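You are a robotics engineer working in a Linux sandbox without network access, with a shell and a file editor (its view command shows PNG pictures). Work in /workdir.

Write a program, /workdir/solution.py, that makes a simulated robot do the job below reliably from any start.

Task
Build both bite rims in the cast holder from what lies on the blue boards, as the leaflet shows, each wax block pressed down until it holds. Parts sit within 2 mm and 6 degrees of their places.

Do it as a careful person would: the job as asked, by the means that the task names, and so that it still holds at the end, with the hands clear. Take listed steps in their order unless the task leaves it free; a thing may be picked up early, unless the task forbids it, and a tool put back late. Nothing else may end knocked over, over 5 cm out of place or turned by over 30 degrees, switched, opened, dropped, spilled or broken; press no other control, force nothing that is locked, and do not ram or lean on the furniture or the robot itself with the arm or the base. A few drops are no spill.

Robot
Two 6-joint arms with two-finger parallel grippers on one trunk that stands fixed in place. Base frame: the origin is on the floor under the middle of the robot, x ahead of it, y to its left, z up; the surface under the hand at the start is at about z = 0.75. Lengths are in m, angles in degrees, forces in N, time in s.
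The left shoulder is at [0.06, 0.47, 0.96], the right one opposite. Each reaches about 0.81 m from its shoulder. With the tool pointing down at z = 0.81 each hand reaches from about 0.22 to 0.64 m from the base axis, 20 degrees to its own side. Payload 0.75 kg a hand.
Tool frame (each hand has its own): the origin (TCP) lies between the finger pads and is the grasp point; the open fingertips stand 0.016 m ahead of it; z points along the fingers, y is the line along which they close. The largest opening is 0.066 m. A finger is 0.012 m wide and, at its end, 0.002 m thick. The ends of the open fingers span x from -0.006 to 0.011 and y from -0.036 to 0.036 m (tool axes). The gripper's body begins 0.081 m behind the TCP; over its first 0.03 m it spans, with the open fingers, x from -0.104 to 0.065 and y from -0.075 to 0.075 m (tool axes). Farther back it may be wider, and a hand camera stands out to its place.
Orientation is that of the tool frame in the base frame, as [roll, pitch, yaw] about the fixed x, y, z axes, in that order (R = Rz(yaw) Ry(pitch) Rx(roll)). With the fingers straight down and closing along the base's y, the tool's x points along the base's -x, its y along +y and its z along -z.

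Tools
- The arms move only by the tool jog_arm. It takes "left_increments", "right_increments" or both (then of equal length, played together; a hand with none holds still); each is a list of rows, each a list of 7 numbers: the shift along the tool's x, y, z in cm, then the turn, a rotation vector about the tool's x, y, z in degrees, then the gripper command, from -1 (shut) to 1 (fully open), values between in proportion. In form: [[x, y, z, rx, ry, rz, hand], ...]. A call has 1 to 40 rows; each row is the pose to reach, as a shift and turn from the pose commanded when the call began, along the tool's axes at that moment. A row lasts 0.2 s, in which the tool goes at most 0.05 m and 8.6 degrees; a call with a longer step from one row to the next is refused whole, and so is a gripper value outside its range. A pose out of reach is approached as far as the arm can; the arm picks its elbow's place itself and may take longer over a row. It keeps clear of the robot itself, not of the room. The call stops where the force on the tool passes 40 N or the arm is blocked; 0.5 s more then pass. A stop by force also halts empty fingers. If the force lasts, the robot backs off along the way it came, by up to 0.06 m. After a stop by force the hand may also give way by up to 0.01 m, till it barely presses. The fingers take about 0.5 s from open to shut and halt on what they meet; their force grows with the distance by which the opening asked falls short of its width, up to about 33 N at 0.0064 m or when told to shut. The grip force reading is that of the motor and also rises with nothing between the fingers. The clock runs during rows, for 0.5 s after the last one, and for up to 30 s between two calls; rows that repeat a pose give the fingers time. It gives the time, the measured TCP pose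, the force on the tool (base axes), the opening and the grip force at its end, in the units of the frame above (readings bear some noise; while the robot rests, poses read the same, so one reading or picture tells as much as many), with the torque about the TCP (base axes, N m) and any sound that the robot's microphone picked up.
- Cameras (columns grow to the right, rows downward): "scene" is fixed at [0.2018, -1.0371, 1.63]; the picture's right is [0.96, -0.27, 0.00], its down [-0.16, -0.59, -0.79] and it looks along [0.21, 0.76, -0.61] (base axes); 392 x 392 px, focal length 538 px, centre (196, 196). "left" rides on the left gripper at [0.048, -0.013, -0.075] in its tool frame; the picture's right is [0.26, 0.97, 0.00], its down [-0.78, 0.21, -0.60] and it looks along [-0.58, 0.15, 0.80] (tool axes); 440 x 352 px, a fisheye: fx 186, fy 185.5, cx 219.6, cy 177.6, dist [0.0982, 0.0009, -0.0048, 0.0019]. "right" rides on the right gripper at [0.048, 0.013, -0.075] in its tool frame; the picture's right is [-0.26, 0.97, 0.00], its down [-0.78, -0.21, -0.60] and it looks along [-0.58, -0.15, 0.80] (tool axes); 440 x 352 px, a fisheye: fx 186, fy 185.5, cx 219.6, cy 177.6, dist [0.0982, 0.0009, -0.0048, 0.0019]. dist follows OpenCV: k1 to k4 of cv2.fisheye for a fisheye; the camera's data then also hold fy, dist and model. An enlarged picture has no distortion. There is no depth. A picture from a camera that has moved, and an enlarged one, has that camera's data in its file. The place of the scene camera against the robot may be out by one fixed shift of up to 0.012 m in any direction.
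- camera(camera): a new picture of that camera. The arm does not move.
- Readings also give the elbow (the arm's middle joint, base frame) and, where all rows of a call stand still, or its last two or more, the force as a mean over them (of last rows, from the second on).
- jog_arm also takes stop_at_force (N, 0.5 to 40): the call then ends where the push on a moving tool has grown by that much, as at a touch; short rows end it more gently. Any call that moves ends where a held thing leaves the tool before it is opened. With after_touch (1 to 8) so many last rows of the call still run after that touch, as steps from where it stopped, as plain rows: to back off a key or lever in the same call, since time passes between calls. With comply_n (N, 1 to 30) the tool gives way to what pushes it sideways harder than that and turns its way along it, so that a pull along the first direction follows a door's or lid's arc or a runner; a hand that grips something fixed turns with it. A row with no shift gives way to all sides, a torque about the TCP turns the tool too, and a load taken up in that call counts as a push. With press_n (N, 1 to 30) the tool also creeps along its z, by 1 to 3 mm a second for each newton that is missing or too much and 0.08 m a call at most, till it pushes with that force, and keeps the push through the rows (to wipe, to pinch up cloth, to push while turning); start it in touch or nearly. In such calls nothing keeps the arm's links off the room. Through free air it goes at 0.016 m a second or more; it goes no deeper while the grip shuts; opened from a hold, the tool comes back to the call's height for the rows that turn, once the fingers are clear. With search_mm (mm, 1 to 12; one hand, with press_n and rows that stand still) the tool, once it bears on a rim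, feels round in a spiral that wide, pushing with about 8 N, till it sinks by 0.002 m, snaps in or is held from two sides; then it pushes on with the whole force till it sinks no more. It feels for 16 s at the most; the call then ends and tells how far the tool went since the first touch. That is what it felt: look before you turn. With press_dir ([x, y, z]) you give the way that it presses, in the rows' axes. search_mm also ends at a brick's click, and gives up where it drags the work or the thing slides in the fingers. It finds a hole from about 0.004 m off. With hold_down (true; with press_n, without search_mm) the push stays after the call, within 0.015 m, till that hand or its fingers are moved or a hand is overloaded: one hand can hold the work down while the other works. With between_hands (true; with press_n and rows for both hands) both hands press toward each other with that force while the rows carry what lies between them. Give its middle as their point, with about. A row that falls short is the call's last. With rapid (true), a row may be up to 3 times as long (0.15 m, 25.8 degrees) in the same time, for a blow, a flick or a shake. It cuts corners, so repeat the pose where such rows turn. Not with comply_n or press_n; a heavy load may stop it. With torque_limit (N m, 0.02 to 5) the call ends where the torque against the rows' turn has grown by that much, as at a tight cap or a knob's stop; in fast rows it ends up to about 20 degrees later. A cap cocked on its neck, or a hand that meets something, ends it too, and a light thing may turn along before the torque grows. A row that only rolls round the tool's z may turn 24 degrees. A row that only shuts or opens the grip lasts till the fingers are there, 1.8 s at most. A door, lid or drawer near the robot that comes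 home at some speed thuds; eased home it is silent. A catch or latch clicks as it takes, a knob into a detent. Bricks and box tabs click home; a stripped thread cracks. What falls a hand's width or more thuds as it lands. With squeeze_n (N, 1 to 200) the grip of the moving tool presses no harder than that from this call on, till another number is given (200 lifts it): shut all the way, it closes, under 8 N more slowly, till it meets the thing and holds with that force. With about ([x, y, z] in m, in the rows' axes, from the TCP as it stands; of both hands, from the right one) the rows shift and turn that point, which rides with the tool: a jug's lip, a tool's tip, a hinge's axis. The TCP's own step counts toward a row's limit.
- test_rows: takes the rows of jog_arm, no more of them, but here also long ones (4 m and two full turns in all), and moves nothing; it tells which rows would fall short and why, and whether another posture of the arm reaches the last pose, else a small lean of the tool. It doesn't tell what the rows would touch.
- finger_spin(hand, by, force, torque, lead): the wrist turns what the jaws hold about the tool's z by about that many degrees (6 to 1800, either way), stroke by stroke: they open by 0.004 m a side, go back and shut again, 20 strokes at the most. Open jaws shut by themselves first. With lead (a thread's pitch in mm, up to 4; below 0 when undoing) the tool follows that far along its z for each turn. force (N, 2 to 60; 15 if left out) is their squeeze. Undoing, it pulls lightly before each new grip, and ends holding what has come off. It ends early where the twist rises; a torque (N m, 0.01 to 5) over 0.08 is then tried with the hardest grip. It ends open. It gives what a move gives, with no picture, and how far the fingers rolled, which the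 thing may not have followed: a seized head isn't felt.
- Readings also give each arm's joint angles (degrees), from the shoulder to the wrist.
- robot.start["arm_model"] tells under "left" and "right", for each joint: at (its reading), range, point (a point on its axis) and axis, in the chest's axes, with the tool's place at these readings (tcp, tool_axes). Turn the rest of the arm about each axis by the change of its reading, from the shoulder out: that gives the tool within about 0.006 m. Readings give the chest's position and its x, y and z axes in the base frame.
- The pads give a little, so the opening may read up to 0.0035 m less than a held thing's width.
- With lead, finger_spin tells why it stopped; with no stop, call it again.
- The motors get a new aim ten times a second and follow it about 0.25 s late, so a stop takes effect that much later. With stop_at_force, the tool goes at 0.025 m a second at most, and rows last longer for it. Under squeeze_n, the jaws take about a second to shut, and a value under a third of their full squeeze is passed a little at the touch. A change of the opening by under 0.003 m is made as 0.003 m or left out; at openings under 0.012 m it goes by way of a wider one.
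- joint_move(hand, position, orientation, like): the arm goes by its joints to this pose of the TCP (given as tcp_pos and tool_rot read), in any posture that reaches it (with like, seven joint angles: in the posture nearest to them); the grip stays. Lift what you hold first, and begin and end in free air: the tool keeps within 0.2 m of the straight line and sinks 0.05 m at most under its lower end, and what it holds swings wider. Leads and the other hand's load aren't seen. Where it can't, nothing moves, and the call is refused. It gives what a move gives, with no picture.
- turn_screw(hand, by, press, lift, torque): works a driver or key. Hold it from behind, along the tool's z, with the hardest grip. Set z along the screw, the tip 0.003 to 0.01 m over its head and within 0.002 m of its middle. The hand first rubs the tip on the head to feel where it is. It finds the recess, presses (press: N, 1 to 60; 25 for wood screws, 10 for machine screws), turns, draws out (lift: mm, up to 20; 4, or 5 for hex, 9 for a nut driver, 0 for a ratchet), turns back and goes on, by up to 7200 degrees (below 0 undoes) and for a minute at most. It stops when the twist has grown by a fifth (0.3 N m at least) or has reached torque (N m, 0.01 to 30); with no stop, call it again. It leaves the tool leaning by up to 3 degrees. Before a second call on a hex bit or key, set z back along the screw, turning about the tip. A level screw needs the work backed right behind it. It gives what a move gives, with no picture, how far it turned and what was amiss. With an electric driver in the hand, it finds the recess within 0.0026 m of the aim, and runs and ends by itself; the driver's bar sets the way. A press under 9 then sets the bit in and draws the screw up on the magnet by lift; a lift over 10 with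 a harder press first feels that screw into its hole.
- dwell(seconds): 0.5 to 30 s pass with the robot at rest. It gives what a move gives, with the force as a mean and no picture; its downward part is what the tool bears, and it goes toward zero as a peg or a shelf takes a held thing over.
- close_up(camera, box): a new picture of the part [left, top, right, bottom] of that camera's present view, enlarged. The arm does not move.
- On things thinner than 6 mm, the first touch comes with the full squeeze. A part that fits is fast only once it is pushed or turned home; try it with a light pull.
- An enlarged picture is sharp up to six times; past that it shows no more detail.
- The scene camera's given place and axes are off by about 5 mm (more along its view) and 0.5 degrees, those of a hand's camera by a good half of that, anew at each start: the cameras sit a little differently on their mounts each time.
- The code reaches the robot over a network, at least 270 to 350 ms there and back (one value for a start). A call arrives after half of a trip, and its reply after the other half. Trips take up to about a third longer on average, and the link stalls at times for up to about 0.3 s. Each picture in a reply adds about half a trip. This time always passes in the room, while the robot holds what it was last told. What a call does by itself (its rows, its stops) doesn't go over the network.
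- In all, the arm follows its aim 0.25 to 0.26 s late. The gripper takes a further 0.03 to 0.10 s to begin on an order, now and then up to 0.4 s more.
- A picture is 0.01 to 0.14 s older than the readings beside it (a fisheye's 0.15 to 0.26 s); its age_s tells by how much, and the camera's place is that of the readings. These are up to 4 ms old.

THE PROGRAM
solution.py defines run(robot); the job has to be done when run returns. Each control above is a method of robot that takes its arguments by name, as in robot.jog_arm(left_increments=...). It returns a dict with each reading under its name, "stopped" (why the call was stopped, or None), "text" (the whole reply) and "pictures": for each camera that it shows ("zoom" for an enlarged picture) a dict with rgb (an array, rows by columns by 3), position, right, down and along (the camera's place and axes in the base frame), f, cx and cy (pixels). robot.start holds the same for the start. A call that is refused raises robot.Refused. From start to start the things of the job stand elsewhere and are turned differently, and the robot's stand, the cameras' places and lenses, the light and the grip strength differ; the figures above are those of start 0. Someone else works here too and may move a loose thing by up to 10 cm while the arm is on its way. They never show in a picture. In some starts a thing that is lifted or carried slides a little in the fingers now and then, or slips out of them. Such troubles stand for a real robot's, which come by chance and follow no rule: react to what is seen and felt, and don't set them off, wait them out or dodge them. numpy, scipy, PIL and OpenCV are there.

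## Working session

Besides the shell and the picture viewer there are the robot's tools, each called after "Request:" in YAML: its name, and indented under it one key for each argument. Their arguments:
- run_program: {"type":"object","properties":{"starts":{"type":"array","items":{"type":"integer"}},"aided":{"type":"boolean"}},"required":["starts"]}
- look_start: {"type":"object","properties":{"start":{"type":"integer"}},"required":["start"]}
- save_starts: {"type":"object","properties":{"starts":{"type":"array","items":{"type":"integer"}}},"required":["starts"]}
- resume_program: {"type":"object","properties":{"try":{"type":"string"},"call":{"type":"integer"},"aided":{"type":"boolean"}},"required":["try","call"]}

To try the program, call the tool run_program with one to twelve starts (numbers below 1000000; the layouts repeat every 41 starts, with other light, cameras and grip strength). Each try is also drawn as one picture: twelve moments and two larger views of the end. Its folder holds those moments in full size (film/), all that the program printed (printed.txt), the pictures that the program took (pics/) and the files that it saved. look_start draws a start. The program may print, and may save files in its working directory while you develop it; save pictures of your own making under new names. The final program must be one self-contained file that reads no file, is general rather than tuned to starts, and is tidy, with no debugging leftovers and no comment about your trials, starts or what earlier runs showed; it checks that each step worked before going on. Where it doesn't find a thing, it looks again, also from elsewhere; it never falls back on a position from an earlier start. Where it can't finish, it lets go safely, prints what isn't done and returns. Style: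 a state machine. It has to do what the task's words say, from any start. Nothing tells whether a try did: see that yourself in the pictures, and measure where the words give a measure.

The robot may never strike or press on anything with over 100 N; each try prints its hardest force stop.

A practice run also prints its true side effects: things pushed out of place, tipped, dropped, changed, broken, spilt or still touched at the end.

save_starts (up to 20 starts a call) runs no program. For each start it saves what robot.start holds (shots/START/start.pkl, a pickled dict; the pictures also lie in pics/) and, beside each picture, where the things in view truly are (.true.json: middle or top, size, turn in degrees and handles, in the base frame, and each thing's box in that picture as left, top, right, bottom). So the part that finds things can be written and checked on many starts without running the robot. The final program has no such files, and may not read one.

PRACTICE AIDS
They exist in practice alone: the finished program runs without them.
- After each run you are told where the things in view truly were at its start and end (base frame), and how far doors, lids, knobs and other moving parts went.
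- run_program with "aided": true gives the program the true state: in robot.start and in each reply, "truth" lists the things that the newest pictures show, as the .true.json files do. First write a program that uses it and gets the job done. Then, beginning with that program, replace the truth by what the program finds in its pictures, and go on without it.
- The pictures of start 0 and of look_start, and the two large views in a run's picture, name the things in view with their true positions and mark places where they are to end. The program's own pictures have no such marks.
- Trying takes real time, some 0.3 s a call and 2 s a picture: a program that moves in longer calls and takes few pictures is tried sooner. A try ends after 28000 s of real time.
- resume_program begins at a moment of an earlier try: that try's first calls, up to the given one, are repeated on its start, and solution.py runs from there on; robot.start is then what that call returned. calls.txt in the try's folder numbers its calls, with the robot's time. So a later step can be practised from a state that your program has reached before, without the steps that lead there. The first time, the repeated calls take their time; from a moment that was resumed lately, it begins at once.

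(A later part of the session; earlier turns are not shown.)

```bash
cd /workdir; cat src/f_arm* src/g_find* src/h_calibrate*
```

```text
# ------------------------------------------------------------------ arms

UPPER_ARM, FOREARM, HAND = np.array([0.05955, 0, 0.3]), 0.3, 0.19974
DOWN = rot(0, 180)
TIP = np.array([3.3, 0, 16.3]) * MM
WIDEST = 66 * MM
BODY = np.array([(x, y, z) for z in (-0.081, -0.111)
                 for x, half in ((0.065, 0.03), (0.02, 0.075), (-0.03, 0.075), (-0.067, 0.04), (-0.104, 0.03))
                 for y in np.linspace(-half, half, 5 if z > -0.1 else 2)])
TABLE, BOARD = 0.75, 8 * MM
CRUISE = TABLE + 0.085


class Setback(Exception):
    """A step did not work out as planned."""


class Upset(Setback):
    """The holder, or something built on it, is no longer where it was."""


def forward(q):
    """The tool's pose in the shoulder's frame."""
    R = rot(2, q[0]) @ rot(1, q[1])
    elbow = R @ UPPER_ARM
    R = R @ rot(1, q[2])
    wrist = elbow + FOREARM * R[:, 2]
    R = R @ rot(2, q[3]) @ rot(1, q[4]) @ rot(2, q[5])
    return pose(wrist + HAND * R[:, 2], R)


def inverse(T):
    """Joint angles for one or many tool poses in the shoulder's frame."""
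    R = T[..., :3, :3]
    x, y, z = np.moveaxis(T[..., :3, 3] - HAND * R[..., 2], -1, 0)
    upper, crank = np.linalg.norm(UPPER_ARM), math.atan2(UPPER_ARM[0], UPPER_ARM[2])
    bend = np.arccos(np.clip((x * x + y * y + z * z - upper ** 2 - FOREARM ** 2) / (2 * upper * FOREARM), -1, 1))
    waist = np.arctan2(y, x)
    rise = np.arctan2(np.hypot(x, y), z) - np.arctan2(FOREARM * np.sin(bend), upper + FOREARM * np.cos(bend))
    along = np.stack([np.cos(waist) * np.sin(rise + bend), np.sin(waist) * np.sin(rise + bend),
                      np.cos(rise + bend)], -1)
    side = np.stack([-np.sin(waist), np.cos(waist), 0 * waist], -1)
    M = np.stack([np.cross(side, along), side, along], -2) @ R
    return np.degrees(np.stack([waist, rise - crank, bend + crank, np.arctan2(M[..., 1, 2], M[..., 0, 2]),
                                np.arccos(np.clip(M[..., 2, 2], -1, 1)), np.arctan2(M[..., 2, 1], -M[..., 2, 0])], -1))


def strain(q):
    """How awkward one or many postures are; infinite beyond the limits."""
    low, high = np.array([-100, -70, 37, -110, 14, -168]), np.array([100, 68, 158, 110, 120, 168])
    cost = (np.maximum(62 - q[..., 2], 0) / 12) ** 2 + (np.maximum(q[..., 2] - 135, 0) / 10) ** 2
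    cost = cost + (np.maximum(30 - q[..., 4], 0) / 12) ** 2 + (np.maximum(abs(q[..., 5]) - 145, 0) / 15) ** 2
    return np.where(((q > low) & (q < high)).all(-1), cost, np.inf)


def steps_between(A, B, shift, turn):
    between = inv(A) @ B
    return max(math.ceil(np.linalg.norm(between[:3, 3]) / shift), math.ceil(angle_of(between) / turn), 1)


class Arm:
    """One arm with its hand and camera. Poses are true ones: the readings corrected by `errors`."""

    ERROR_SPREAD = np.r_[0.5, 0.5, 0.5, 2.5, 1.2, 3, spread([6, 6, 4], 0.5), spread(3.5, 0.25)]
    FRICTION = np.array([0.12, 0.95, 0.32, 0.16, 0.18, 0.1])
    STIFFNESS = np.array([6.0, 4.6, 4.0, 1.2, 1.6, 0.5])
    SCATTER = np.array([0.55, 0.55, 0.55, 0.12, 0.12, 0.12])

    def __init__(self, robot, side):
        self.robot, self.side = robot, side
        self.sign = 1 if side == "left" else -1
        self.shoulder = pose(np.add(robot.start["arm_model"][side]["point"][1], robot.start["chest position"]))
        self.errors = np.zeros(18)
        self.friction = np.array([self.FRICTION, self.FRICTION])
        shot = robot.start["pictures"][side]
        self.gain, self.fisheye = white_balance(shot), Picture(shot)
        self.opening, self.aim, self.snapped = WIDEST, None, False
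        self.read(robot.start)
        u, _, vt = np.linalg.svd(np.c_[shot["right"], shot["down"], shot["along"]])
        self.mount = inv(self.measured) @ pose(shot["position"], u @ vt)

    def read(self, reply):
        roll, pitch, yaw = reply[f"{self.side}_tool_rot"]
        self.measured = pose(reply[f"{self.side}_tcp_pos"], rot(2, yaw) @ rot(1, pitch) @ rot(0, roll))
        self.q = inverse(inv(self.shoulder) @ self.measured)
        self.width, self.reply = reply[f"{self.side}_grip_width"], reply
        self.snapped |= any(line.startswith("heard") and "snap" in line for line in reply["text"].splitlines())

    # -- geometry

    def tool(self, q=None):
        return self.shoulder @ untwist(self.errors[6:12]) @ forward((self.q if q is None else q) + self.errors[:6])

    def lens(self):
        """The camera's pose in the tool's frame."""
        return self.mount @ untwist(self.errors[12:])

    def camera(self, q=None):
        return self.tool(q) @ self.lens()

    def joints(self, T):
        return inverse(inv(self.shoulder @ untwist(self.errors[6:12])) @ T) - self.errors[:6]

    def jacobian(self, point):
        """Shift of a point of the tool (mm) and its turn (degrees), for one degree of each joint."""
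        T = self.tool()
        nudged = [self.tool(self.q + 0.01 * axis) for axis in np.eye(6)]
        return np.array([gap_between(T, U, point) for U in nudged]).T / 0.01

    def hull(self):
        return np.r_[BODY, [TIP + [0, side * self.width / 2, 0] for side in (1, -1)]]

    def fingers(self):
        return Body(fingers_shape(round(self.width / MM)), inv(self.lens()), fixed=True)

    # -- moving

    def sync(self):
        """Makes the commanded pose a known one: the present."""
        reading, T = self.reply, self.measured
        self.read(self.robot.joint_move(hand=self.side, position=reading[f"{self.side}_tcp_pos"],
                                        orientation=reading[f"{self.side}_tool_rot"],
                                        like=reading[f"{self.side}_joint angles"]))
        self.aim = T

    @staticmethod
    def sag(q):
        """How far the commands must lie from a posture to bear the arm's weight there."""
        T, lowered = forward(np.r_[0, q[1:]]), forward(np.r_[0, q[1:]] + [0, 0, 0, 0, 90, 0])
        roll = math.sin(math.radians(q[1] + q[2])) * math.sin(math.radians(q[3])) * math.sin(math.radians(q[4]))
        return np.array([0, -2.2 * T[0, 3], -0.48, 0.55 * roll, 0.4 * lowered[2, 2], 0])

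    def play(self, commands):
        """Sends joint commands as rows of tool poses."""
        poses, last = [], inverse(inv(self.shoulder) @ self.aim)
        for command in commands:
            count = steps_between(forward(last), forward(command), 0.04, 7.5)
            poses += [self.shoulder @ forward(q) for q in np.linspace(last, command, count + 1)[1:]]
            last = command
        grip = float(np.interp(self.opening / MM, [0, 26, 66], [-1, -0.2, 1]))
        for first in range(0, len(poses), 40):
            batch = poses[first:first + 40]
            rows = [(twist(inv(self.aim) @ T) / spread(10, 1)).tolist() + [grip] for T in batch]
            self.read(self.robot.jog_arm(**{f"{self.side}_increments": rows}))
            self.aim = self.measured if self.reply["stopped"] else batch[-1]
            if self.reply["stopped"]:
                raise Setback(f"the {self.side} arm was stopped: {self.reply['stopped']}")

    def follow(self, path, learn=False):
        """Follows joint postures, commanding each joint as far ahead as its friction holds it back."""
        commands, last = [], self.q
        for q in path:
            way = np.sign(q - last) * (abs(q - self.q) > 0.05)
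            commands.append(q + self.sag(q) + way * np.where(way > 0, *self.friction))
            last = q
        self.play(commands + [commands[-1]] * 2 + [last + self.sag(last)])
        if learn:
            short = np.clip(way * (last - self.q), -0.3, 0.3)
            self.friction += 0.2 * short * [way > 0, way < 0]
            self.friction = np.clip(self.friction, 0.2 * self.FRICTION, 2.5 * self.FRICTION)

    def line(self, A, B, step):
        """Postures along the straight way between two tool poses."""
        turn = twist(inv(A) @ B) * [0, 0, 0, 1, 1, 1]
        return [self.joints(shifted(A @ untwist(share * turn), share * (B - A)[:3, 3]))
                for share in np.linspace(0, 1, steps_between(A, B, step, 5) + 1)[1:]]

    def slide(self, T, step=0.01):
        self.follow(self.line(self.tool(), T, step))

    def travel(self, T, load=np.zeros((0, 3))):
        """Goes up, across and down to a tool pose, no farther out than it starts or ends."""
        hull, start = np.r_[self.hull(), load], self.tool()
        outmost = max(apply(start, hull)[:, 0].max(), apply(T, hull)[:, 0].max(), 0.6)

        def clear(U):
            points = apply(U, hull)
            return shifted(U, [min(outmost - points[:, 0].max(), 0), 0, max(CRUISE - points[:, 2].min(), 0)])

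        first, last = self.joints(clear(start)), self.joints(clear(T))
        count = max(math.ceil((abs(last - first) / [3, 3, 4, 6, 6, 7]).max()), 1)
        across = [self.joints(clear(self.tool(q))) for q in np.linspace(first, last, count + 1)[1:]]
        self.follow(self.line(start, clear(start), 0.015) + across + self.line(clear(T), T, 0.015))

    def correction(self, T, point, weights):
        """The joint change toward a tool pose that leaves the least error, given that each moved joint adds some."""
        J, gap = self.jacobian(point), gap_between(self.tool(), T, point) * weights
        scatter = np.c_[np.linalg.solve(J, np.diag(self.SCATTER)), np.diag(0.04 + 0.1 * self.FRICTION)]
        options = []
        for moved in itertools.product((0, 1), repeat=6):
            used = J * weights[:, None] * moved
            change = np.linalg.solve(used.T @ used + 0.002 * np.eye(6), used.T @ gap)
            options.append((((gap - used @ change) ** 2).sum() + 0.6 * ((used @ scatter) ** 2).sum(), change))
        return min(options[1:], key=lambda option: option[0])[1]

    def settle(self, T, point=TIP, tolerance=0.7, tries=10):
        """Corrects until a point of the tool is within so many mm of where the tool pose puts it, if it can."""
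        weights = np.array([1, 1, 0.5, 0.3, 0.3, 0.45])
        for attempt in range(tries + 1):
            error = np.linalg.norm(gap_between(self.tool(), T, point) * weights)
            if error < tolerance * (1 + attempt / tries) or attempt == tries:
                return error
            self.follow([self.q + self.correction(T, point, weights)], learn=True)

    def press(self, point, forces):
        """Pushes a point of the tool straight down, with one force (N) after another until a snap, then eases off."""
        newton = -MM * np.degrees(self.jacobian(point)[2]) / self.STIFFNESS
        rest, last = self.q + self.sag(self.q), 0
        lead = self.FRICTION * np.clip(50 * newton, -1, 1)
        for force in forces:
            if not self.snapped:
                self.play([rest + lead + push * newton for push in (*range(last + 4, force, 4), force, force, force)])
                last = force
        self.play([rest + last / 2 * newton] + [rest] * 2)

    def grip(self, opening):
        self.opening = min(opening, WIDEST)
        self.play([self.q + self.sag(self.q)] * 4)

    def park(self):
        self.travel(pose([0.3, self.sign * 0.47, 1.0], rot(2, 180) @ DOWN))

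    # -- looking

    def picture(self):
        return Picture(self.robot.camera(camera=self.side)["pictures"][self.side], self.gain, self.camera())

    def close_up(self, points):
        """An enlarged picture of these points of the room."""
        pixels = self.fisheye.project(apply(inv(self.camera()), points))
        size = np.array(self.fisheye.rgb.shape[1::-1])
        half = np.clip(np.ptp(pixels, axis=0).max() / 2 + 14, 40, 120)
        middle = np.clip((pixels.min(0) + pixels.max(0)) / 2, half + size * 0.04, size * 0.96 - half)
        box = [int(edge) for edge in (*(middle - half), *(middle + half))]
        return Picture(self.robot.close_up(camera=self.side, box=box)["pictures"]["zoom"], self.gain, self.camera())

    def view(self, target, distance, spin=0, sway=0):
        """A tool pose from which the camera sees the target past the fingers, or None."""
        x, y, _ = target - self.shoulder[:3, 3]
        gaze = unit(np.array([-0.2, 0.05 * self.sign, 1]))
        options = []
        for lean in range(-20, 56, 5):
            R = rot(2, math.degrees(math.atan2(y, x)) + 180) @ rot(1, lean) @ rot(0, sway) @ DOWN @ rot(2, spin)
            T = pose(target - R @ (distance * gaze + self.lens()[:3, 3]), R)
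            points = apply(T, self.hull())
            if points[:, 2].min() > TABLE + 0.07 and points[:, 0].max() < max(0.62, target[0] + 0.06):
                options.append((strain(self.joints(T)) + (lean / 20) ** 2, T))
        cost, T = min(options, key=lambda option: option[0], default=(np.inf, None))
        return T if np.isfinite(cost) else None

# ------------------------------------------------------------------ finding things

class PlanView:
    """A picture redrawn as seen from straight above, true to scale at the height of `centre`."""

    def __init__(self, picture, blinds, centre, half, pixel):
        ticks = np.arange(-round(half / pixel), round(half / pixel) + 1) * pixel
        self.grid = centre + np.dstack([*np.meshgrid(ticks, ticks), np.zeros((len(ticks),) * 2)])
        points = apply(inv(picture.T), self.grid)
        self.pixel, self.rgb = pixel, picture.sample(points)
        covered = hidden(points[::2, ::2].reshape(-1, 3), apply(blinds.T, blinds.shape.triangles))
        covered = cv2.resize(covered.reshape(points[::2, ::2].shape[:2]).astype(np.uint8), points.shape[:2])
        self.valid = picture.shows(points) & ~cv2.dilate(covered, np.ones((7, 7))).astype(bool)

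    def stamp(self, polygons, half):
        """A mask that holds these polygons, given about its middle."""
        half = round(half / self.pixel)
        mask = np.zeros((2 * half + 1,) * 2, np.uint8)
        for polygon in np.round((polygons[..., :2] / self.pixel + half) * 16).astype(np.int32):
            cv2.fillConvexPoly(mask, polygon, 255, cv2.LINE_8, 4)
        return mask.astype(np.float32) / 255

    def best_matches(self, evidence, templates):
        """For each template, its best rating and the place of that."""
        for template in templates:
            rating = cv2.filter2D(evidence * self.valid, -1, template, borderType=cv2.BORDER_CONSTANT)
            place = np.unravel_index(rating.argmax(), rating.shape)
            yield rating[place], self.grid[place]


def guess_holder(picture, blinds, centre):
    """Likely poses of the holder, from the two dark rims of its pockets."""
    top = 15 * MM
    view = PlanView(picture, blinds, np.r_[centre[:2], TABLE + top], 0.22, 2 * MM)
    light = np.log(view.rgb.mean(2) + 20)
    dark = np.minimum(cv2.morphologyEx(light, cv2.MORPH_BLACKHAT, np.ones((6, 6))), 0.6)
    rims = HOLDER.triangles[(HOLDER.triangles[:, :, 2] > top).all(1)]
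    yaws = np.arange(0, 360, 5)
    masks = [view.stamp(rims @ rot(2, yaw).T, 0.1) for yaw in yaws]
    templates = [cv2.GaussianBlur(mask, (0, 0), 0.8) - cv2.GaussianBlur(mask, (0, 0), 4) for mask in masks]
    matches = list(view.best_matches(dark, templates))
    ratings = np.array([rating for rating, _ in matches])
    best = ratings.argmax()
    opposite = np.where(abs((yaws - yaws[best]) % 360 - 180) < 20, ratings, -np.inf).argmax()
    return [pose(matches[n][1] - top * UP, rot(2, yaws[n])) for n in (best, opposite)]


def guess_part(shape, picture, blinds, centre, half):
    """Likely poses of a part, from the patches of its paint: a few turns for each patch."""
    paint, width = shape.paint[0], (shape.high - shape.low)[:2].mean()
    view = PlanView(picture, blinds, centre, half, 2 * MM)
    evidence = likeness(view.rgb, paint) * view.valid
    patch = (cv2.GaussianBlur(evidence, (0, 0), 0.35 * width / view.pixel)
             - cv2.GaussianBlur(evidence, (0, 0), 0.7 * width / view.pixel))
    peaks = (patch == cv2.dilate(patch, np.ones((9, 9)))) & (patch > 0.04)
    for spot in view.grid[peaks][np.argsort(-patch[peaks])[:3]]:
        near = PlanView(picture, blinds, spot, 0.8 * width + 12 * MM, width / 36)
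        sight = (spot - picture.T[:3, 3]) / (spot - picture.T[:3, 3])[2]
        yaws = np.arange(0, 360, 10)
        templates = []
        for yaw in yaws:
            corners = (shape.triangles - shape.middle) @ rot(2, yaw).T
            mask = near.stamp(corners - corners[..., 2:] * sight, width + 6 * MM)
            templates.append((1.6 * mask - 0.6 * cv2.dilate(mask, np.ones((7, 7)))) / mask.sum())
        matches = list(near.best_matches(likeness(near.rgb, paint), templates))
        ratings = np.array([rating for rating, _ in matches])
        tops = [n for n in np.argsort(-ratings) if ratings[n] >= max(ratings[n - 1], ratings[n - len(yaws) + 1])]
        if ratings.max() > 0.25:
            yield [pose(matches[n][1], rot(2, yaws[n])) @ pose(-shape.middle)
                   for n in tops[:5] if ratings[n] > 0.85 * ratings.max()]


def silhouette(picture, bodies):
    filled = np.zeros(picture.rgb.shape[:2], np.uint8)
    for corners in np.concatenate([apply(body.T, body.shape.triangles) for body in bodies]):
        cv2.fillConvexPoly(filled, np.clip(picture.project(corners), -999, 999).round().astype(np.int32), 1)
    return filled


def coverage(picture, body, others):
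    """How much of a body's outline is filled with its paint, and how much of a band just outside it."""
    inside, free = silhouette(picture, [body]), silhouette(picture, others) == 0
    band = np.ones((2 * round(2 * MM * picture.f / np.linalg.norm(body.T[:3, 3])) + 1,) * 2)
    ring = (cv2.dilate(inside, band) > cv2.dilate(inside, np.ones((3, 3)))) & free
    own = likeness(picture.rgb, body.shape.paint[0])
    inside = (inside > 0) & free
    return own[inside].sum() / (inside.sum() + 1), own[ring].sum() / (ring.sum() + 1)


ROUGH, FINE = (3, 2, 1.2, 0.6, 0.3), (1.5, 0.8, 0.4, 0.3)


def best_fit(pictures, shape, guesses, others, doubt, widths):
    """Fits a shape from each guess (room poses) and returns the body that suits the pictures best."""
    bodies = [Body(shape, inv(pictures[0].T) @ guess) for guess in guesses]
    for body in bodies:
        fit(pictures, [body, *others], [Link(None, body, body.T, doubt)], widths)
    return max(bodies, key=lambda body: body.score)


def sight_holder(arm, centre):
    """Searches a new picture for the holder; returns the pictures and the holder as a body, or None."""
    wide, others = arm.picture(), [arm.fingers()]
    guesses = guess_holder(wide, others[0], centre)
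    pictures = [wide, arm.close_up(apply(guesses[0], HOLDER.corners))]
    body = best_fit(pictures, HOLDER, guesses, others, within(8, 4), ROUGH)
    return (pictures, body) if body.score > 0.45 and body.seen > 0.3 else None


def sight_part(shape, arm, picture, centre, half):
    """Yields the rating and room pose of each likely part of this shape in an enlarged picture."""
    fingers = arm.fingers()
    for guesses in guess_part(shape, picture, fingers, centre, half):
        body = best_fit([picture], shape, guesses, [fingers], within([5, 5, 3], [8, 8, 10]), ROUGH)
        inside, ring = coverage(picture, body, [fingers])
        if picture.shows(apply(body.T, shape.corners)).all():
            yield body.score * (inside - 0.5 * ring), picture.T @ body.T


# ------------------------------------------------------------------ calibration

@dataclass
class Sighting:
    """Where an arm's camera saw the holder and the fingers, in its own frame."""
    arm: Arm
    q: np.ndarray
    picture: Picture
    holder: np.ndarray
    fingers: np.ndarray = None


def calibrate(arms, sightings):
    """Sets the arms' errors so that all sightings agree. Returns the holder's pose and the misfit of each sighting."""
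    def holder_at(x):
        return pose([x[0], x[1], TABLE], rot(2, x[2]))

    def misfits(x):
        for arm, errors in zip(arms, x[3:].reshape(2, -1)):
            arm.errors = errors * arm.ERROR_SPREAD
        return np.array([gap_between(holder_at(x), s.arm.camera(s.q) @ s.holder, HOLDER.middle)
                         for s in sightings]) / [0.3, 0.3, 0.4, 0.2, 0.2, 0.12]

    def residuals(x):
        rows = [misfits(x).ravel(), x[3:]]
        for arm in arms:
            own = [s for s in sightings if s.arm is arm]
            rows.append(np.mean([(arm.tool(s.q) - arm.shoulder @ forward(s.q))[:3, 3] for s in own], 0) / (3 * MM))
            rows += [twist(arm.lens() @ s.fingers) / spread(0.3, 0.3) for s in own if s.fingers is not None]
        return np.concatenate(rows)

    seen = sightings[0].arm.camera(sightings[0].q) @ sightings[0].holder
    start = np.r_[seen[:2, 3], yaw_of(seen), np.concatenate([arm.errors / arm.ERROR_SPREAD for arm in arms])]
    x = least_squares(residuals, start, x_scale="jac", loss="soft_l1", f_scale=2.5, ftol=1e-4).x
    return holder_at(x), np.linalg.norm(misfits(x), axis=1)


def sight_fingers(sighting):
    body = Body(fingers_shape(66), inv(sighting.arm.lens()))
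    fit([sighting.picture], [body], [Link(None, body, body.T, within(3, 0.25))], (4, 3, 2, 1, 0.5, 0.3))
    sighting.fingers = body.T if body.score > 0.5 else None
```

```bash
cd /workdir; cat src/i_parts* src/j_plan*
```

```text
# ------------------------------------------------------------------ the parts and how to hold them

UPRIGHT_LEANS, ALL_LEANS = range(-56, 57, 8), range(-176, 180, 8)


@dataclass(eq=False)
class Grip:
    """The tool's pose in a part's frame, and the part's width between the fingers."""
    T: np.ndarray
    width: float
    cost: float


def grips_at(x, y, z, direction, width, cost=0.0, leans=UPRIGHT_LEANS):
    """Grips with the fingertips about a point (mm), closing along a direction (degrees from x), at many leans."""
    grips = []
    for turn, lean in itertools.product((90, 270), leans):
        R = rot(2, direction + turn) @ rot(1, lean) @ DOWN
        tip = np.array([x, y, z + 4.85 * abs(R[2, 0]) * (leans is UPRIGHT_LEANS)]) * MM
        grips.append(Grip(pose(tip - R @ TIP, R), width * MM, cost))
    return grips


def arch_grips(angles, z, width, cost):
    """Grips that pinch the arch at these angles along it."""
    stations = [(*on_arch(angle), cost + ((angle - 90) / 45) ** 2) for angle in angles]
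    return [grip for point, out, extra in stations
            for grip in grips_at(*point, z, math.degrees(math.atan2(out[1], out[0])), width, extra)]


@dataclass(eq=False)
class Part:
    """A thing of the job. It belongs at `seat` on its base, and is lowered there by way of the heights `hovers`."""
    name: str
    shape: Shape
    base: "Part" = None
    seat: np.ndarray = None
    grips: list = ()
    hovers: tuple = ()
    wax: bool = False
    symmetric: bool = False
    rolling_grips: list = ()
    rolls: list = ()
    T: np.ndarray = None
    offset: np.ndarray = None
    stagings: int = 0

    def nominal(self):
        """Its place in the holder's frame."""
        return np.eye(4) if self.base is None else self.base.nominal() @ self.seat

    def corners(self):
        return apply(self.T, self.shape.corners)

    def middle(self):
        return apply(self.T, self.shape.middle)

    def twins(self, T):
        """The poses that look the same as this one."""
        return [T @ pose(rotation=rot(2, turn)) for turn in ((0, 180) if self.symmetric else (0,))]


def leaflet(holder):
    """The parts in the order in which they are put on."""
    def at(x, y, z):
        return pose(np.array([x, y, z]) * MM)

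    def cast(name, shape, x):
        return Part(name, shape, holder, at(x, 0, POCKET_FLOOR),
                    grips_at(0, 8, 6.5, 0, 58) + grips_at(0, 0.5, 6.5, 90, 57, 1.5), (7,))

    def bars(paint, length, base, hovers):
        shape, grips = bar_shape(paint, length), grips_at(0, 0, 3.5, 0, 10) + grips_at(0, 0, 3.5, 90, length, 1.5)
        return [Part(f"{which} {paint} block", shape, base, at(x, LEG_END - length / 2, PLATE_HEIGHT), grips, hovers,
                     wax=True, symmetric=True, rolling_grips=grips_at(0, 0, 6, 90, length, 1.5, ALL_LEANS),
                     rolls=[rot(1, angle) for angle in (90, -90, 180)])
                for which, x in (("first", -LEG), ("second", LEG))]

    mint = cast("mint cast", cast_shape("mint", False), -POCKET)
    yellow = cast("yellow cast", cast_shape("yellow", True), POCKET)
    upper = Part("upper baseplate", baseplate_shape("magenta", True), mint, at(0, 0, PLATE_LIFT),
                 grips_at(0, 8, 3, 0, 55) + arch_grips((30, 60, 90, 120, 150), 3.5, 15, 3), (9,))
    lower = Part("lower baseplate", baseplate_shape("brown", False), yellow, at(0, 0, PLATE_LIFT),
                 grips_at(0, 8, 3, 0, 55) + arch_grips((22, 158), 3.5, 15, 2), (19, 8))
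    curved = Part("curved block", curved_shape(), upper, at(0, 0, PLATE_HEIGHT),
                  arch_grips((30, 50, 70, 90, 110, 130, 150), 3.5, 10, 0), (2.6,), wax=True)
    return [mint, upper, curved, *bars("red", 24, upper, (15, 2.6)), yellow, lower, *bars("pink", 29, lower, (2.6,))]


# ------------------------------------------------------------------ what is where

CONVINCING = {"mint": 0.3, "yellow": 0.3, "magenta": 0.3, "brown": 0.3, "red": 0.45, "pink": 0.28}


def around(point, half):
    return point + half * np.array([(1, 1, 0), (1, -1, 0), (-1, 1, 0), (-1, -1, 0)])


def levelled(T, height):
    return pose([T[0, 3], T[1, 3], height], rot(2, yaw_of(T)))


class Floor:
    """A map of where the pictures showed bare bench or bare board."""

    ORIGIN, CELL, SIZE = np.array([0.14, -0.7]), 2 * MM, (350, 700)

    def __init__(self):
        self.cells = self.ORIGIN + np.moveaxis(np.indices(self.SIZE), 0, -1) * self.CELL
        self.votes, self.weight = np.zeros((2, *self.SIZE)), np.full((2, *self.SIZE), 1e-9)
        self.update()

    def add(self, picture, blinds):
        covered = cv2.dilate(silhouette(picture, [blinds]), np.ones((9, 9)))
        for n, (height, paint) in enumerate(((0, "bench"), (BOARD, "blue"))):
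            points = apply(inv(picture.T), np.dstack([self.cells, np.full(self.SIZE, TABLE + height)]))
            free = cv2.remap(covered, picture.project(points).astype(np.float32), None, cv2.INTER_NEAREST) == 0
            weight = picture.shows(points) * free * np.linalg.norm(points, axis=2) ** -6
            self.votes[n] += weight * likeness(picture.sample(points), paint)
            self.weight[n] += weight
        self.update()

    def update(self):
        bench, board = (self.votes / self.weight > 0.4).astype(np.uint8)
        board = cv2.morphologyEx(board, cv2.MORPH_OPEN, np.ones((9, 9)))
        self.cluttered = cv2.morphologyEx(bench | board, cv2.MORPH_CLOSE, np.ones((33, 33))) == 0
        self.cluttered[:board.any(1).argmax() + 60] = False
        self.heights = TABLE + BOARD * cv2.morphologyEx(board, cv2.MORPH_CLOSE, np.ones((21, 21)))
        bench[:board.any(1).argmax()] = 0
        self.room, on_board, self.from_boards = [self.CELL * cv2.distanceTransform(mask, cv2.DIST_L2, 5)
                                                 for mask in (bench & ~board, board, 1 - board)]
        self.room += on_board

    def at(self, points):
        cell = np.clip(np.round((points[..., :2] - self.ORIGIN) / self.CELL).astype(int), 0, np.array(self.SIZE) - 1)
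        return cell[..., 0], cell[..., 1]

    def skyline(self, things):
        """The heights of the bench with these things on it."""
        heights = self.heights.astype(np.float32)
        for corners in sorted((thing.corners() for thing in things), key=lambda corners: corners[:, 2].max()):
            outline = cv2.convexHull(np.c_[self.at(corners)[::-1]].astype(np.int32))
            cv2.fillConvexPoly(heights, outline, corners[:, 2].max())
        return cv2.dilate(heights, np.ones((13, 13)))

    def spots(self, radius):
        """Level places with this much bare room around them."""
        chosen = np.zeros(self.SIZE, bool)
        chosen[::12, ::12] = True
        chosen &= (self.room > radius) & (self.from_boards < 0.12)
        return np.c_[self.cells[chosen], self.heights[chosen]]


class Bench:
    """The poses of all things: `T` in the room, and `offset` on its base for a part that is in its place."""

    def __init__(self):
        self.holder = Part("cast holder", HOLDER)
        self.parts = leaflet(self.holder)
        self.floor = Floor()

    def known(self):
        return [thing for thing in (self.holder, *self.parts) if thing.T is not None]

    def riders(self, thing):
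        return [part for part in self.parts if part.base is thing and part.offset is not None]

    def move(self, thing, T):
        thing.T = T
        for part in self.riders(thing):
            self.move(part, T @ part.offset)

    def fix(self, part):
        """Records a part as sitting on its base."""
        part.offset = levelled(inv(part.base.T) @ part.T, part.seat[2, 3])
        self.move(part, part.base.T @ part.offset)

    def unfix(self, part):
        """Records a part as loose again. Wax that holds stays on it."""
        part.offset = None
        for rider in self.riders(part):
            if not rider.wax:
                self.unfix(rider)

    def place_of(self, part):
        """Where a part belongs: midway between its place on its base and its place on the holder."""
        on_base = part.base.T @ part.seat
        half = twist(inv(on_base) @ self.holder.T @ part.nominal()) * [0.5, 0.5, 0, 0, 0, 0.5]
        return on_base @ untwist(half)

    def miss(self, part):
        """How far a part is from its place: across and up (mm), and turned (degrees)."""
        gap = min((gap_between(np.eye(4), inv(self.place_of(part)) @ T, part.shape.middle) for T in part.twins(part.T)),
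                  key=lambda gap: abs(gap[3:]).sum())
        return np.linalg.norm(gap[:2]), gap[2], np.linalg.norm(gap[3:])

    def track(self, arm, picture, part, doubt, widths, at_holder=False):
        """Fits a part, expected within `doubt`, and if asked what it is to sit on. Returns the fitted bodies."""
        eye, holder, base = inv(picture.T), self.holder, part.base
        self.move(holder, levelled(holder.T, TABLE))
        bodies = {thing: Body(thing.shape, eye @ thing.T, fixed=True) for thing in self.known()
                  if np.linalg.norm(thing.middle() - part.middle()) < 0.15 or thing is holder or thing is base}
        links = [Link(None, bodies[part], bodies[part].T, doubt)]
        carriers = [part]
        if at_holder:
            links.append(Link(None, bodies[holder], bodies[holder].T, within([3, 3, 0.7], [0.2, 0.2, 2])))
            if base is not holder:
                carriers.append(base)
                links.append(Link(bodies[holder], bodies[base], base.nominal(), within([1, 1, 0.15], [0.2, 0.2, 1.5])))
        links += [Link(bodies[carrier], bodies[block], block.offset, within([0.3, 0.3, 0.15], 0.4))
                  for carrier in carriers for block in self.riders(carrier) if block.wax and block in bodies]
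        for link in links:
            link.body.fixed = False
        fit([picture], [arm.fingers(), *bodies.values()], links, widths)
        return {thing: body for thing, body in bodies.items() if not body.fixed}

    def adopt(self, picture, part, bodies):
        """Takes over the poses that `track` found."""
        if self.holder in bodies:
            self.move(self.holder, picture.T @ bodies[self.holder].T)
        if part.base in bodies and part.base is not self.holder:
            part.base.T = picture.T @ bodies[part.base].T
            self.fix(part.base)
        self.move(part, picture.T @ bodies[part].T)

    def scan(self, arm, centre, shapes):
        """Searches the bench about a point for loose parts of these shapes. Returns (rating, shape, pose) of each."""
        overview, finds = arm.close_up(around(centre, 0.12)), []
        self.floor.add(overview, arm.fingers())
        for shape in shapes:
            enough, middle = CONVINCING[shape.paint[0]], centre + (shape.middle[2] + 3 * MM) * UP
            for rating, T in sight_part(shape, arm, overview, middle, 0.13):
                spot = apply(T, shape.middle)
                if rating > 0.6 * enough and not self.taken(spot, shape):
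                    finds += [(rating, shape, T) for rating, T in
                              sight_part(shape, arm, arm.close_up(around(spot, 0.035)), spot, 0.03) if rating > enough]
        return finds

    def taken(self, spot, shape):
        """Whether a known part of this paint already lies at a spot."""
        return any(part.shape.paint[0] == shape.paint[0] and
                   part.shape.touches(apply(inv(part.T), [np.r_[spot[:2], part.corners()[:, 2].min()]]))[-1]
                   for part in self.parts if part.T is not None)

    def assign(self, finds):
        """Gives each part that is missing the best find of its shape; those far from the boards count less."""
        def merit(find):
            rating, shape, T = find
            return rating - 2 * max(self.floor.from_boards[self.floor.at(apply(T, shape.middle))] - 0.1, 0)

        for part in self.parts:
            for _, shape, T in sorted(finds, key=merit, reverse=True):
                if part.T is None and shape is part.shape and not self.taken(apply(T, shape.middle), shape):
                    self.move(part, T)


# ------------------------------------------------------------------ planning

@functools.lru_cache(maxsize=None)
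def finger_points(opening):
    points = fingers_shape(opening).points
    return points[(points[:, 2] > 0) | (np.arange(len(points)) % 5 == 0)]


class Route:
    """The costs of all ways to bring a part to its place: with one hold, or setting it down to take another."""

    STAGING_COST, SEAT_WEIGHT = 7, 1.5

    def __init__(self, arms, bench, part):
        self.bench, self.part = bench, part
        self.others = [thing for thing in bench.known() if thing is not part]
        self.skyline = bench.floor.skyline(self.others)
        self.cluttered = bench.floor.cluttered & (self.skyline < TABLE + MM)
        toppled = tilt_of(part.T) > 50
        self.holds = list(itertools.product(arms, part.grips + part.rolling_grips if toppled else part.grips))
        self.stages, crowding = self.find_stages([np.eye(3), *part.rolls] if toppled else [np.eye(3)])
        at_stage = np.array([self.posture_cost(hold, self.stages) for hold in self.holds]).T
        self.from_hold = at_seat = self.seat_costs(self.holds).min(0)
        for _ in range(3):
            self.from_stage = (at_stage + self.from_hold).min(1) + crowding + self.STAGING_COST + 2 * part.stagings
            self.from_hold = np.minimum(at_seat, (at_stage + self.from_stage[:, None]).min(0, initial=np.inf))

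    def find_stages(self, rolls):
        """Poses in which the part can be set down, and the cost of their nearness to other things."""
        shape, stances = self.part.shape, []
        for R, yaw in itertools.product(rolls, range(0, 360, 30)):
            corners = shape.corners @ (rot(2, yaw) @ R).T
            stances.append(pose(-np.r_[corners[:, :2].mean(0), corners[:, 2].min()], rot(2, yaw) @ R))
        radius = np.linalg.norm((shape.high - shape.low)[:2]) / 2
        spots = self.bench.floor.spots(radius + 6 * MM)
        edges = np.concatenate([apply(other.T, other.shape.points[::4]) for other in self.others])
        gaps = np.array([np.linalg.norm((edges - spot)[:, :2], axis=1).min() - radius for spot in spots])
        chosen = np.flatnonzero(gaps > 12 * MM)
        chosen = chosen[::math.ceil(len(chosen) * len(stances) / 3000) or 1]
        stages = np.array([shifted(stance, spot) for spot in spots[chosen] for stance in stances]).reshape(-1, 4, 4)
        return stages, np.repeat(3 * ramp(gaps[chosen], 0.035, 0.012), len(stances))

    def posture_cost(self, hold, poses):
        """The cost of a hold at one or many poses of the part: for strain, lean, and room for the hand's body."""
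        arm, grip = hold
        tools = poses @ grip.T
        lean = np.degrees(np.arctan2(-tools[..., 2, 0], -tools[..., 2, 2]))
        body = np.swapaxes(tools[..., :3, :3] @ BODY.T + tools[..., :3, 3:], -1, -2)
        cells = self.bench.floor.at(body)
        room = (body[..., 2] - self.skyline[cells]).min(-1)
        cost = (strain(arm.joints(tools)) + strain(arm.joints(tools + pose(0.04 * UP) - np.eye(4)))) / 2
        cost = cost + grip.cost + ((lean + 6) / 22) ** 2 + 20 * ramp(room, 0.016, 0) ** 2
        cost = cost + 8 * (self.cluttered[cells] & (body[..., 2] < CRUISE)).any(-1)
        return np.where((arm.sign * tools[..., 1, 3] > -0.25) & (room > 0) & (abs(lean) < 65), cost, np.inf)

    def finger_cost(self, grip, T, play):
        """The cost of how near the fingers, opened by `play`, come to the bench and to other things."""
        floor = self.bench.floor
        points = apply(T @ grip.T, finger_points(round(min(grip.width + play, WIDEST) / MM)))
        underside = apply(T, self.part.shape.corners)[:, 2].min()
        ground = min((TABLE, TABLE + BOARD), key=lambda level: abs(level - underside))
        above = (points[:, 2] - floor.heights[floor.at(points)]).min() + np.clip(ground - underside, -4 * MM, 4 * MM)
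        return 30 * ramp(above, 1.5 * MM, -2.5 * MM) + sum(
            other.shape.touches(apply(inv(other.T), points)) @ [25, 2, 0.5]
            for other in self.others if np.linalg.norm((other.T - T)[:3, 3]) < 0.17)

    def costs(self, holds, T, play):
        """The whole cost of each hold with the part at T."""
        costs = np.array([self.posture_cost(hold, T) for hold in holds])
        for n in np.flatnonzero(np.isfinite(costs)):
            costs[n] += self.finger_cost(holds[n][1], T, play)
        return costs

    def seat_costs(self, holds):
        """The cost of seating the part with each hold, for each of the poses that its place allows."""
        goals = self.part.twins(self.bench.place_of(self.part))
        return self.SEAT_WEIGHT * np.array([self.costs(holds, T, 7 * MM) for T in goals])

    def best_hold(self, present):
        """The arm and grip with which to pick the part up; the present ones are kept if they are nearly as good."""
        costs = self.costs(self.holds, self.part.T, 12 * MM) + self.from_hold
        costs -= [2 * (hold == present) for hold in self.holds]
        if not np.isfinite(costs.min()):
            raise Setback(f"no hand can bring the {self.part.name} to its place")
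        return self.holds[costs.argmin()]

    def best_stage(self, hold, forced=False):
        """Where to set the held part down, or None if it is best seated as it is held."""
        costs = np.r_[np.inf if forced else self.seat_costs([hold]).min(),
                      self.posture_cost(hold, self.stages) + self.from_stage]
        if not np.isfinite(costs.min()):
            raise Setback(f"there is no place to bring the {self.part.name}")
        return [None, *self.stages][costs.argmin()]
```

```bash
cd /workdir; cat src/k_job*
```

```text
# ------------------------------------------------------------------ the job

HOLDER_VIEWS = ((0.21, 0, 0), (0.19, -70, 15), (0.21, -140, -12), (0.2, 140, 15), (0.19, 70, -18))
SURVEY = ((0.59, 0.08), (0.43, 0.08), (0.27, 0.08), (0.27, 0.28), (0.43, 0.28), (0.59, 0.28),
          (0.59, 0.48), (0.43, 0.48), (0.27, 0.48))
SEEN_WELL = 0.35
PATIENCE = 8


class Job:
    """The state machine. Each state is a method that returns the next one, or raises a Setback."""

    def __init__(self, robot):
        self.robot = robot
        self.arms = [Arm(robot, side) for side in ("left", "right")]
        self.bench = Bench()
        self.arm, self.part, self.grip, self.held, self.stage = self.arms[0], None, None, None, None
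        self.setbacks, self.upset = collections.Counter(), False

    def run(self):
        state = self.prepare
        while state:
            try:
                state = state()
            except (Setback, self.robot.Refused) as trouble:
                print(f"Setback in {state.__name__}: {trouble}")
                self.setbacks[self.part] += 1
                self.upset |= isinstance(trouble, Upset)
                if state == self.give_up:
                    break
                state = self.recover if self.setbacks[self.part] <= PATIENCE else self.give_up
        missing = [part.name for part in self.bench.parts if part.offset is None]
        print("Not done: " + ", ".join(missing) if missing else "Both bite rims are built.")

    # -- steps that several states share

    def use(self, arm):
        if arm is not self.arm:
            self.arm.park()
        self.arm = arm

    def route(self):
        return Route(self.arms, self.bench, self.part)

    def hold(self):
        return self.arm, Grip(inv(self.held), self.grip.width, self.grip.cost)

    def load(self):
        return np.zeros((0, 3)) if self.held is None else apply(self.held, self.part.shape.corners)

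    def look_from(self, target, distance, spin=0, sway=0):
        """Brings the camera to a view of the target, if this arm can."""
        T = self.arm.view(target, distance, spin, sway)
        if T is not None:
            self.arm.travel(T, self.load())
        return T is not None

    def nearest_arm(self, point):
        return min(self.arms, key=lambda arm: np.linalg.norm(arm.shoulder[:3, 3] - point))

    def feel(self):
        """Brings the pose of the held part up to date."""
        if self.held is not None:
            self.bench.move(self.part, self.arm.tool() @ self.held)

    def observe(self, doubt, widths=FINE, at_holder=False, rolls=()):
        """Takes a picture of the present part and corrects its pose, and those of its base and the holder if asked."""
        arm, part, bench = self.arm, self.part, self.bench
        self.feel()
        focus = part.corners()
        if at_holder:
            focus = np.r_[focus, around(apply(bench.holder.T, [np.sign(part.nominal()[0, 3]) * POCKET * MM, 0, 0.015]), 0.03)]
        picture, start, fits = arm.close_up(focus), part.T, []
        for R in (np.eye(3), *rolls):
            part.T = start @ pose(part.shape.middle, R) @ pose(-part.shape.middle)
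            fits.append(bench.track(arm, picture, part, doubt, widths, at_holder))
        part.T, bodies = start, max(fits, key=lambda bodies: bodies[part].score + 0.05 * (bodies is fits[0]))
        self.scores = [body.score for body in bodies.values()] + [f[part].score for f in fits[:4 * bool(rolls)]]
        for thing, trouble in ((bench.holder, Upset), (part, Setback)):
            if thing in bodies and bodies[thing].score < SEEN_WELL:
                raise trouble(f"the {thing.name} is not where it was expected")
        bench.adopt(picture, part, bodies)
        if self.held is not None:
            self.held = inv(arm.tool()) @ part.T

    def bring(self, T, height, tolerance=None):
        """Moves the held part straight to a height (mm) above a pose."""
        goal = shifted(T @ inv(self.held), height * MM * UP)
        self.arm.slide(goal)
        if tolerance:
            self.arm.settle(goal, apply(self.held, self.part.shape.middle), tolerance)
        self.feel()

    def let_go(self):
        self.feel()
        self.held = None
        self.arm.grip(self.grip.width + 9 * MM)
        self.arm.slide(shifted(self.arm.tool(), 0.045 * UP))

    # -- states: getting to know the bench

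    def prepare(self):
        for arm in self.arms:
            arm.sync()
            arm.park()
        return self.calibrate

    def calibrate(self):
        sightings, centre = [], np.array([0.47, 0.03, TABLE])
        for arm in self.arms:
            self.use(arm)
            for view in HOLDER_VIEWS:
                found = self.look_from(centre, *view) and sight_holder(arm, centre)
                if found:
                    (wide, _), body = found
                    sightings.append(Sighting(arm, arm.q, wide, body.T))
                    centre = np.r_[(wide.T @ body.T)[:2, 3], TABLE]
            if sum(sighting.arm is arm for sighting in sightings) < 2:
                raise Setback(f"the {arm.side} camera has not found the holder")
        calibrate(self.arms, sightings)
        for sighting in sightings:
            sight_fingers(sighting)
        holder, self.misfits = calibrate(self.arms, sightings)
        if self.misfits.max() > 12:
            raise Setback("the views of the holder disagree")
        self.bench.move(self.bench.holder, holder)
        return self.survey

    def survey(self):
        bench, finds = self.bench, []
        shapes = list(dict.fromkeys(part.shape for part in bench.parts if part.T is None))
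        spin = (0, 60, -60)[self.setbacks[self.part] % 3]
        for arm in sorted(self.arms, key=lambda arm: arm is not self.arm):
            self.use(arm)
            arm.opening = WIDEST
            for x, y in SURVEY:
                centre = np.array([x, arm.sign * y, TABLE])
                if self.look_from(centre, 0.26, spin):
                    finds += bench.scan(arm, centre, shapes)
        self.finds = finds
        bench.assign(finds)
        return self.choose

    def search(self):
        """Looks for the present part around the place where it was last."""
        bench, part = self.bench, self.part
        if part.T is not None:
            centre, part.T = np.r_[part.middle()[:2], TABLE], None
            self.use(self.nearest_arm(centre))
            self.arm.opening = WIDEST
            for distance, spin in ((0.24, 0), (0.26, 90), (0.26, -90)):
                if part.T is None and self.look_from(centre, distance, spin):
                    bench.assign(bench.scan(self.arm, centre, [part.shape]))
        return self.survey if part.T is None else self.choose

    def review(self):
        """Finds the holder anew and sees whether all that was built is still in its place."""
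        bench, centre = self.bench, self.bench.holder.T[:3, 3]
        if self.held is None:
            self.use(self.nearest_arm(centre))
            self.arm.opening = WIDEST
        for view in HOLDER_VIEWS:
            found = self.look_from(centre, *view) and sight_holder(self.arm, centre)
            if found:
                (wide, _), body = found
                bench.move(bench.holder, levelled(wide.T @ body.T, TABLE))
                self.upset = False
                return self.search if self.held is None else self.carry
        raise Setback("the holder cannot be found")

    # -- states: putting one part on

    def choose(self):
        self.part = next((part for part in self.bench.parts if part.offset is None), None)
        self.grip = None
        if self.part is None:
            return self.finish
        if self.part.T is None:
            raise Setback(f"the {self.part.name} has not been found")
        return self.approach

    def approach(self):
        part = self.part
        for _ in range(3):
            hold = self.route().best_hold((self.arm, self.grip))
            if hold == (self.arm, self.grip):
                break
            self.use(hold[0])
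            self.grip = hold[1]
            self.arm.opening = min(self.grip.width + 14 * MM, WIDEST)
            self.arm.travel(shifted(part.T @ self.grip.T, 0.05 * UP))
            self.observe(within(4, 6), ROUGH, rolls=part.rolls)
        return self.grasp

    def grasp(self):
        arm, part, grip = self.arm, self.part, self.grip
        arm.slide(shifted(part.T @ grip.T, 0.018 * UP))
        self.observe(within(1.5, 2))
        arm.settle(shifted(part.T @ grip.T, 0.018 * UP), tolerance=2)
        arm.slide(part.T @ grip.T)
        arm.settle(part.T @ grip.T, tolerance=1)
        arm.grip(0)
        if not -4 * MM < arm.width - grip.width < 2 * MM:
            raise Setback(f"the fingers have not closed on the {part.name}")
        self.held, arm.snapped = inv(arm.tool()) @ part.T, False
        arm.slide(shifted(arm.tool(), 0.03 * UP))
        self.observe(within(2, 4), ROUGH)
        return self.carry

    def carry(self):
        part, route = self.part, self.route()
        self.stage = route.best_stage(self.hold())
        if self.stage is not None:
            return self.set_down
        self.held = part.twins(self.held)[route.seat_costs([self.hold()]).argmin()]
        self.arm.travel(shifted(self.bench.place_of(part) @ inv(self.held), 0.04 * UP), self.load())
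        return self.align

    def set_down(self):
        stage = self.stage
        self.part.stagings += 1
        self.arm.travel(shifted(stage @ inv(self.held), 0.015 * UP), self.load())
        self.observe(within(2, 4), ROUGH)
        self.bring(stage, 4, 2)
        self.bring(stage, -1)
        self.let_go()
        self.observe(within(3, 5), ROUGH)
        return self.choose

    def align(self):
        part, bench = self.part, self.bench
        self.observe(within(2, 4), ROUGH, at_holder=True)
        for height in part.hovers:
            for attempt in range(4):
                self.bring(bench.place_of(part), height, 0.7 if height == part.hovers[-1] else 0.9)
                self.observe(within(0.6, 1.5), at_holder=True)
                across, up, turned = bench.miss(part)
                if across < 0.7 + 0.15 * attempt + 0.3 * (height != part.hovers[-1]) and turned < 2.5:
                    break
            else:
                raise Setback(f"the {part.name} cannot be brought over its place")
        return self.press if part.wax else self.lower

    def lower(self):
        arm, part = self.arm, self.part
        self.bring(self.bench.place_of(part), 0)
        arm.press(apply(self.held, part.shape.middle), [4])
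        self.feel()
        if self.bench.miss(part)[1] > 2.5:
            raise Setback(f"the {part.name} does not go down")
        return self.release

    def press(self):
        arm, part = self.arm, self.part
        arm.press(apply(self.held, part.shape.middle), [6, 10, 14, 19, 25])
        if not arm.snapped:
            raise Setback(f"the {part.name} does not take hold")
        return self.release

    def release(self):
        part, bench = self.part, self.bench
        self.let_go()
        self.observe(within(1, 2), at_holder=True)
        across, up, turned = bench.miss(part)
        if not self.arm.snapped and (across > 1.7 or up > 2.2 or turned > 4):
            raise Setback(f"the {part.name} is not in its place")
        bench.fix(part)
        return self.choose

    # -- states: setbacks and the end

    def recover(self):
        """Gets the hand clear, and takes the job up again from what there is to see."""
        arm, part = self.arm, self.part
        self.feel()
        if self.held is not None and arm.width > self.grip.width - 5 * MM:
            arm.slide(shifted(arm.tool(), 0.025 * UP))
            if self.upset:
                return self.review
            if self.setbacks[part] % 3:
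                return self.carry
            self.stage = self.route().best_stage(self.hold(), forced=True)
            return self.set_down
        if arm.opening == 0:
            arm.grip(self.grip.width + 9 * MM)
        self.held = None
        arm.slide(shifted(arm.tool(), max(CRUISE - apply(arm.tool(), TIP)[2], 0) * UP))
        arm.sync()
        self.grip = None
        if self.bench.holder.T is None:
            return self.calibrate
        return self.review if self.upset else self.search if part else self.survey

    def give_up(self):
        if self.held is not None:
            self.let_go()
        return self.finish

    def finish(self):
        self.arm.park()


def run(robot):
    Job(robot).run()
```

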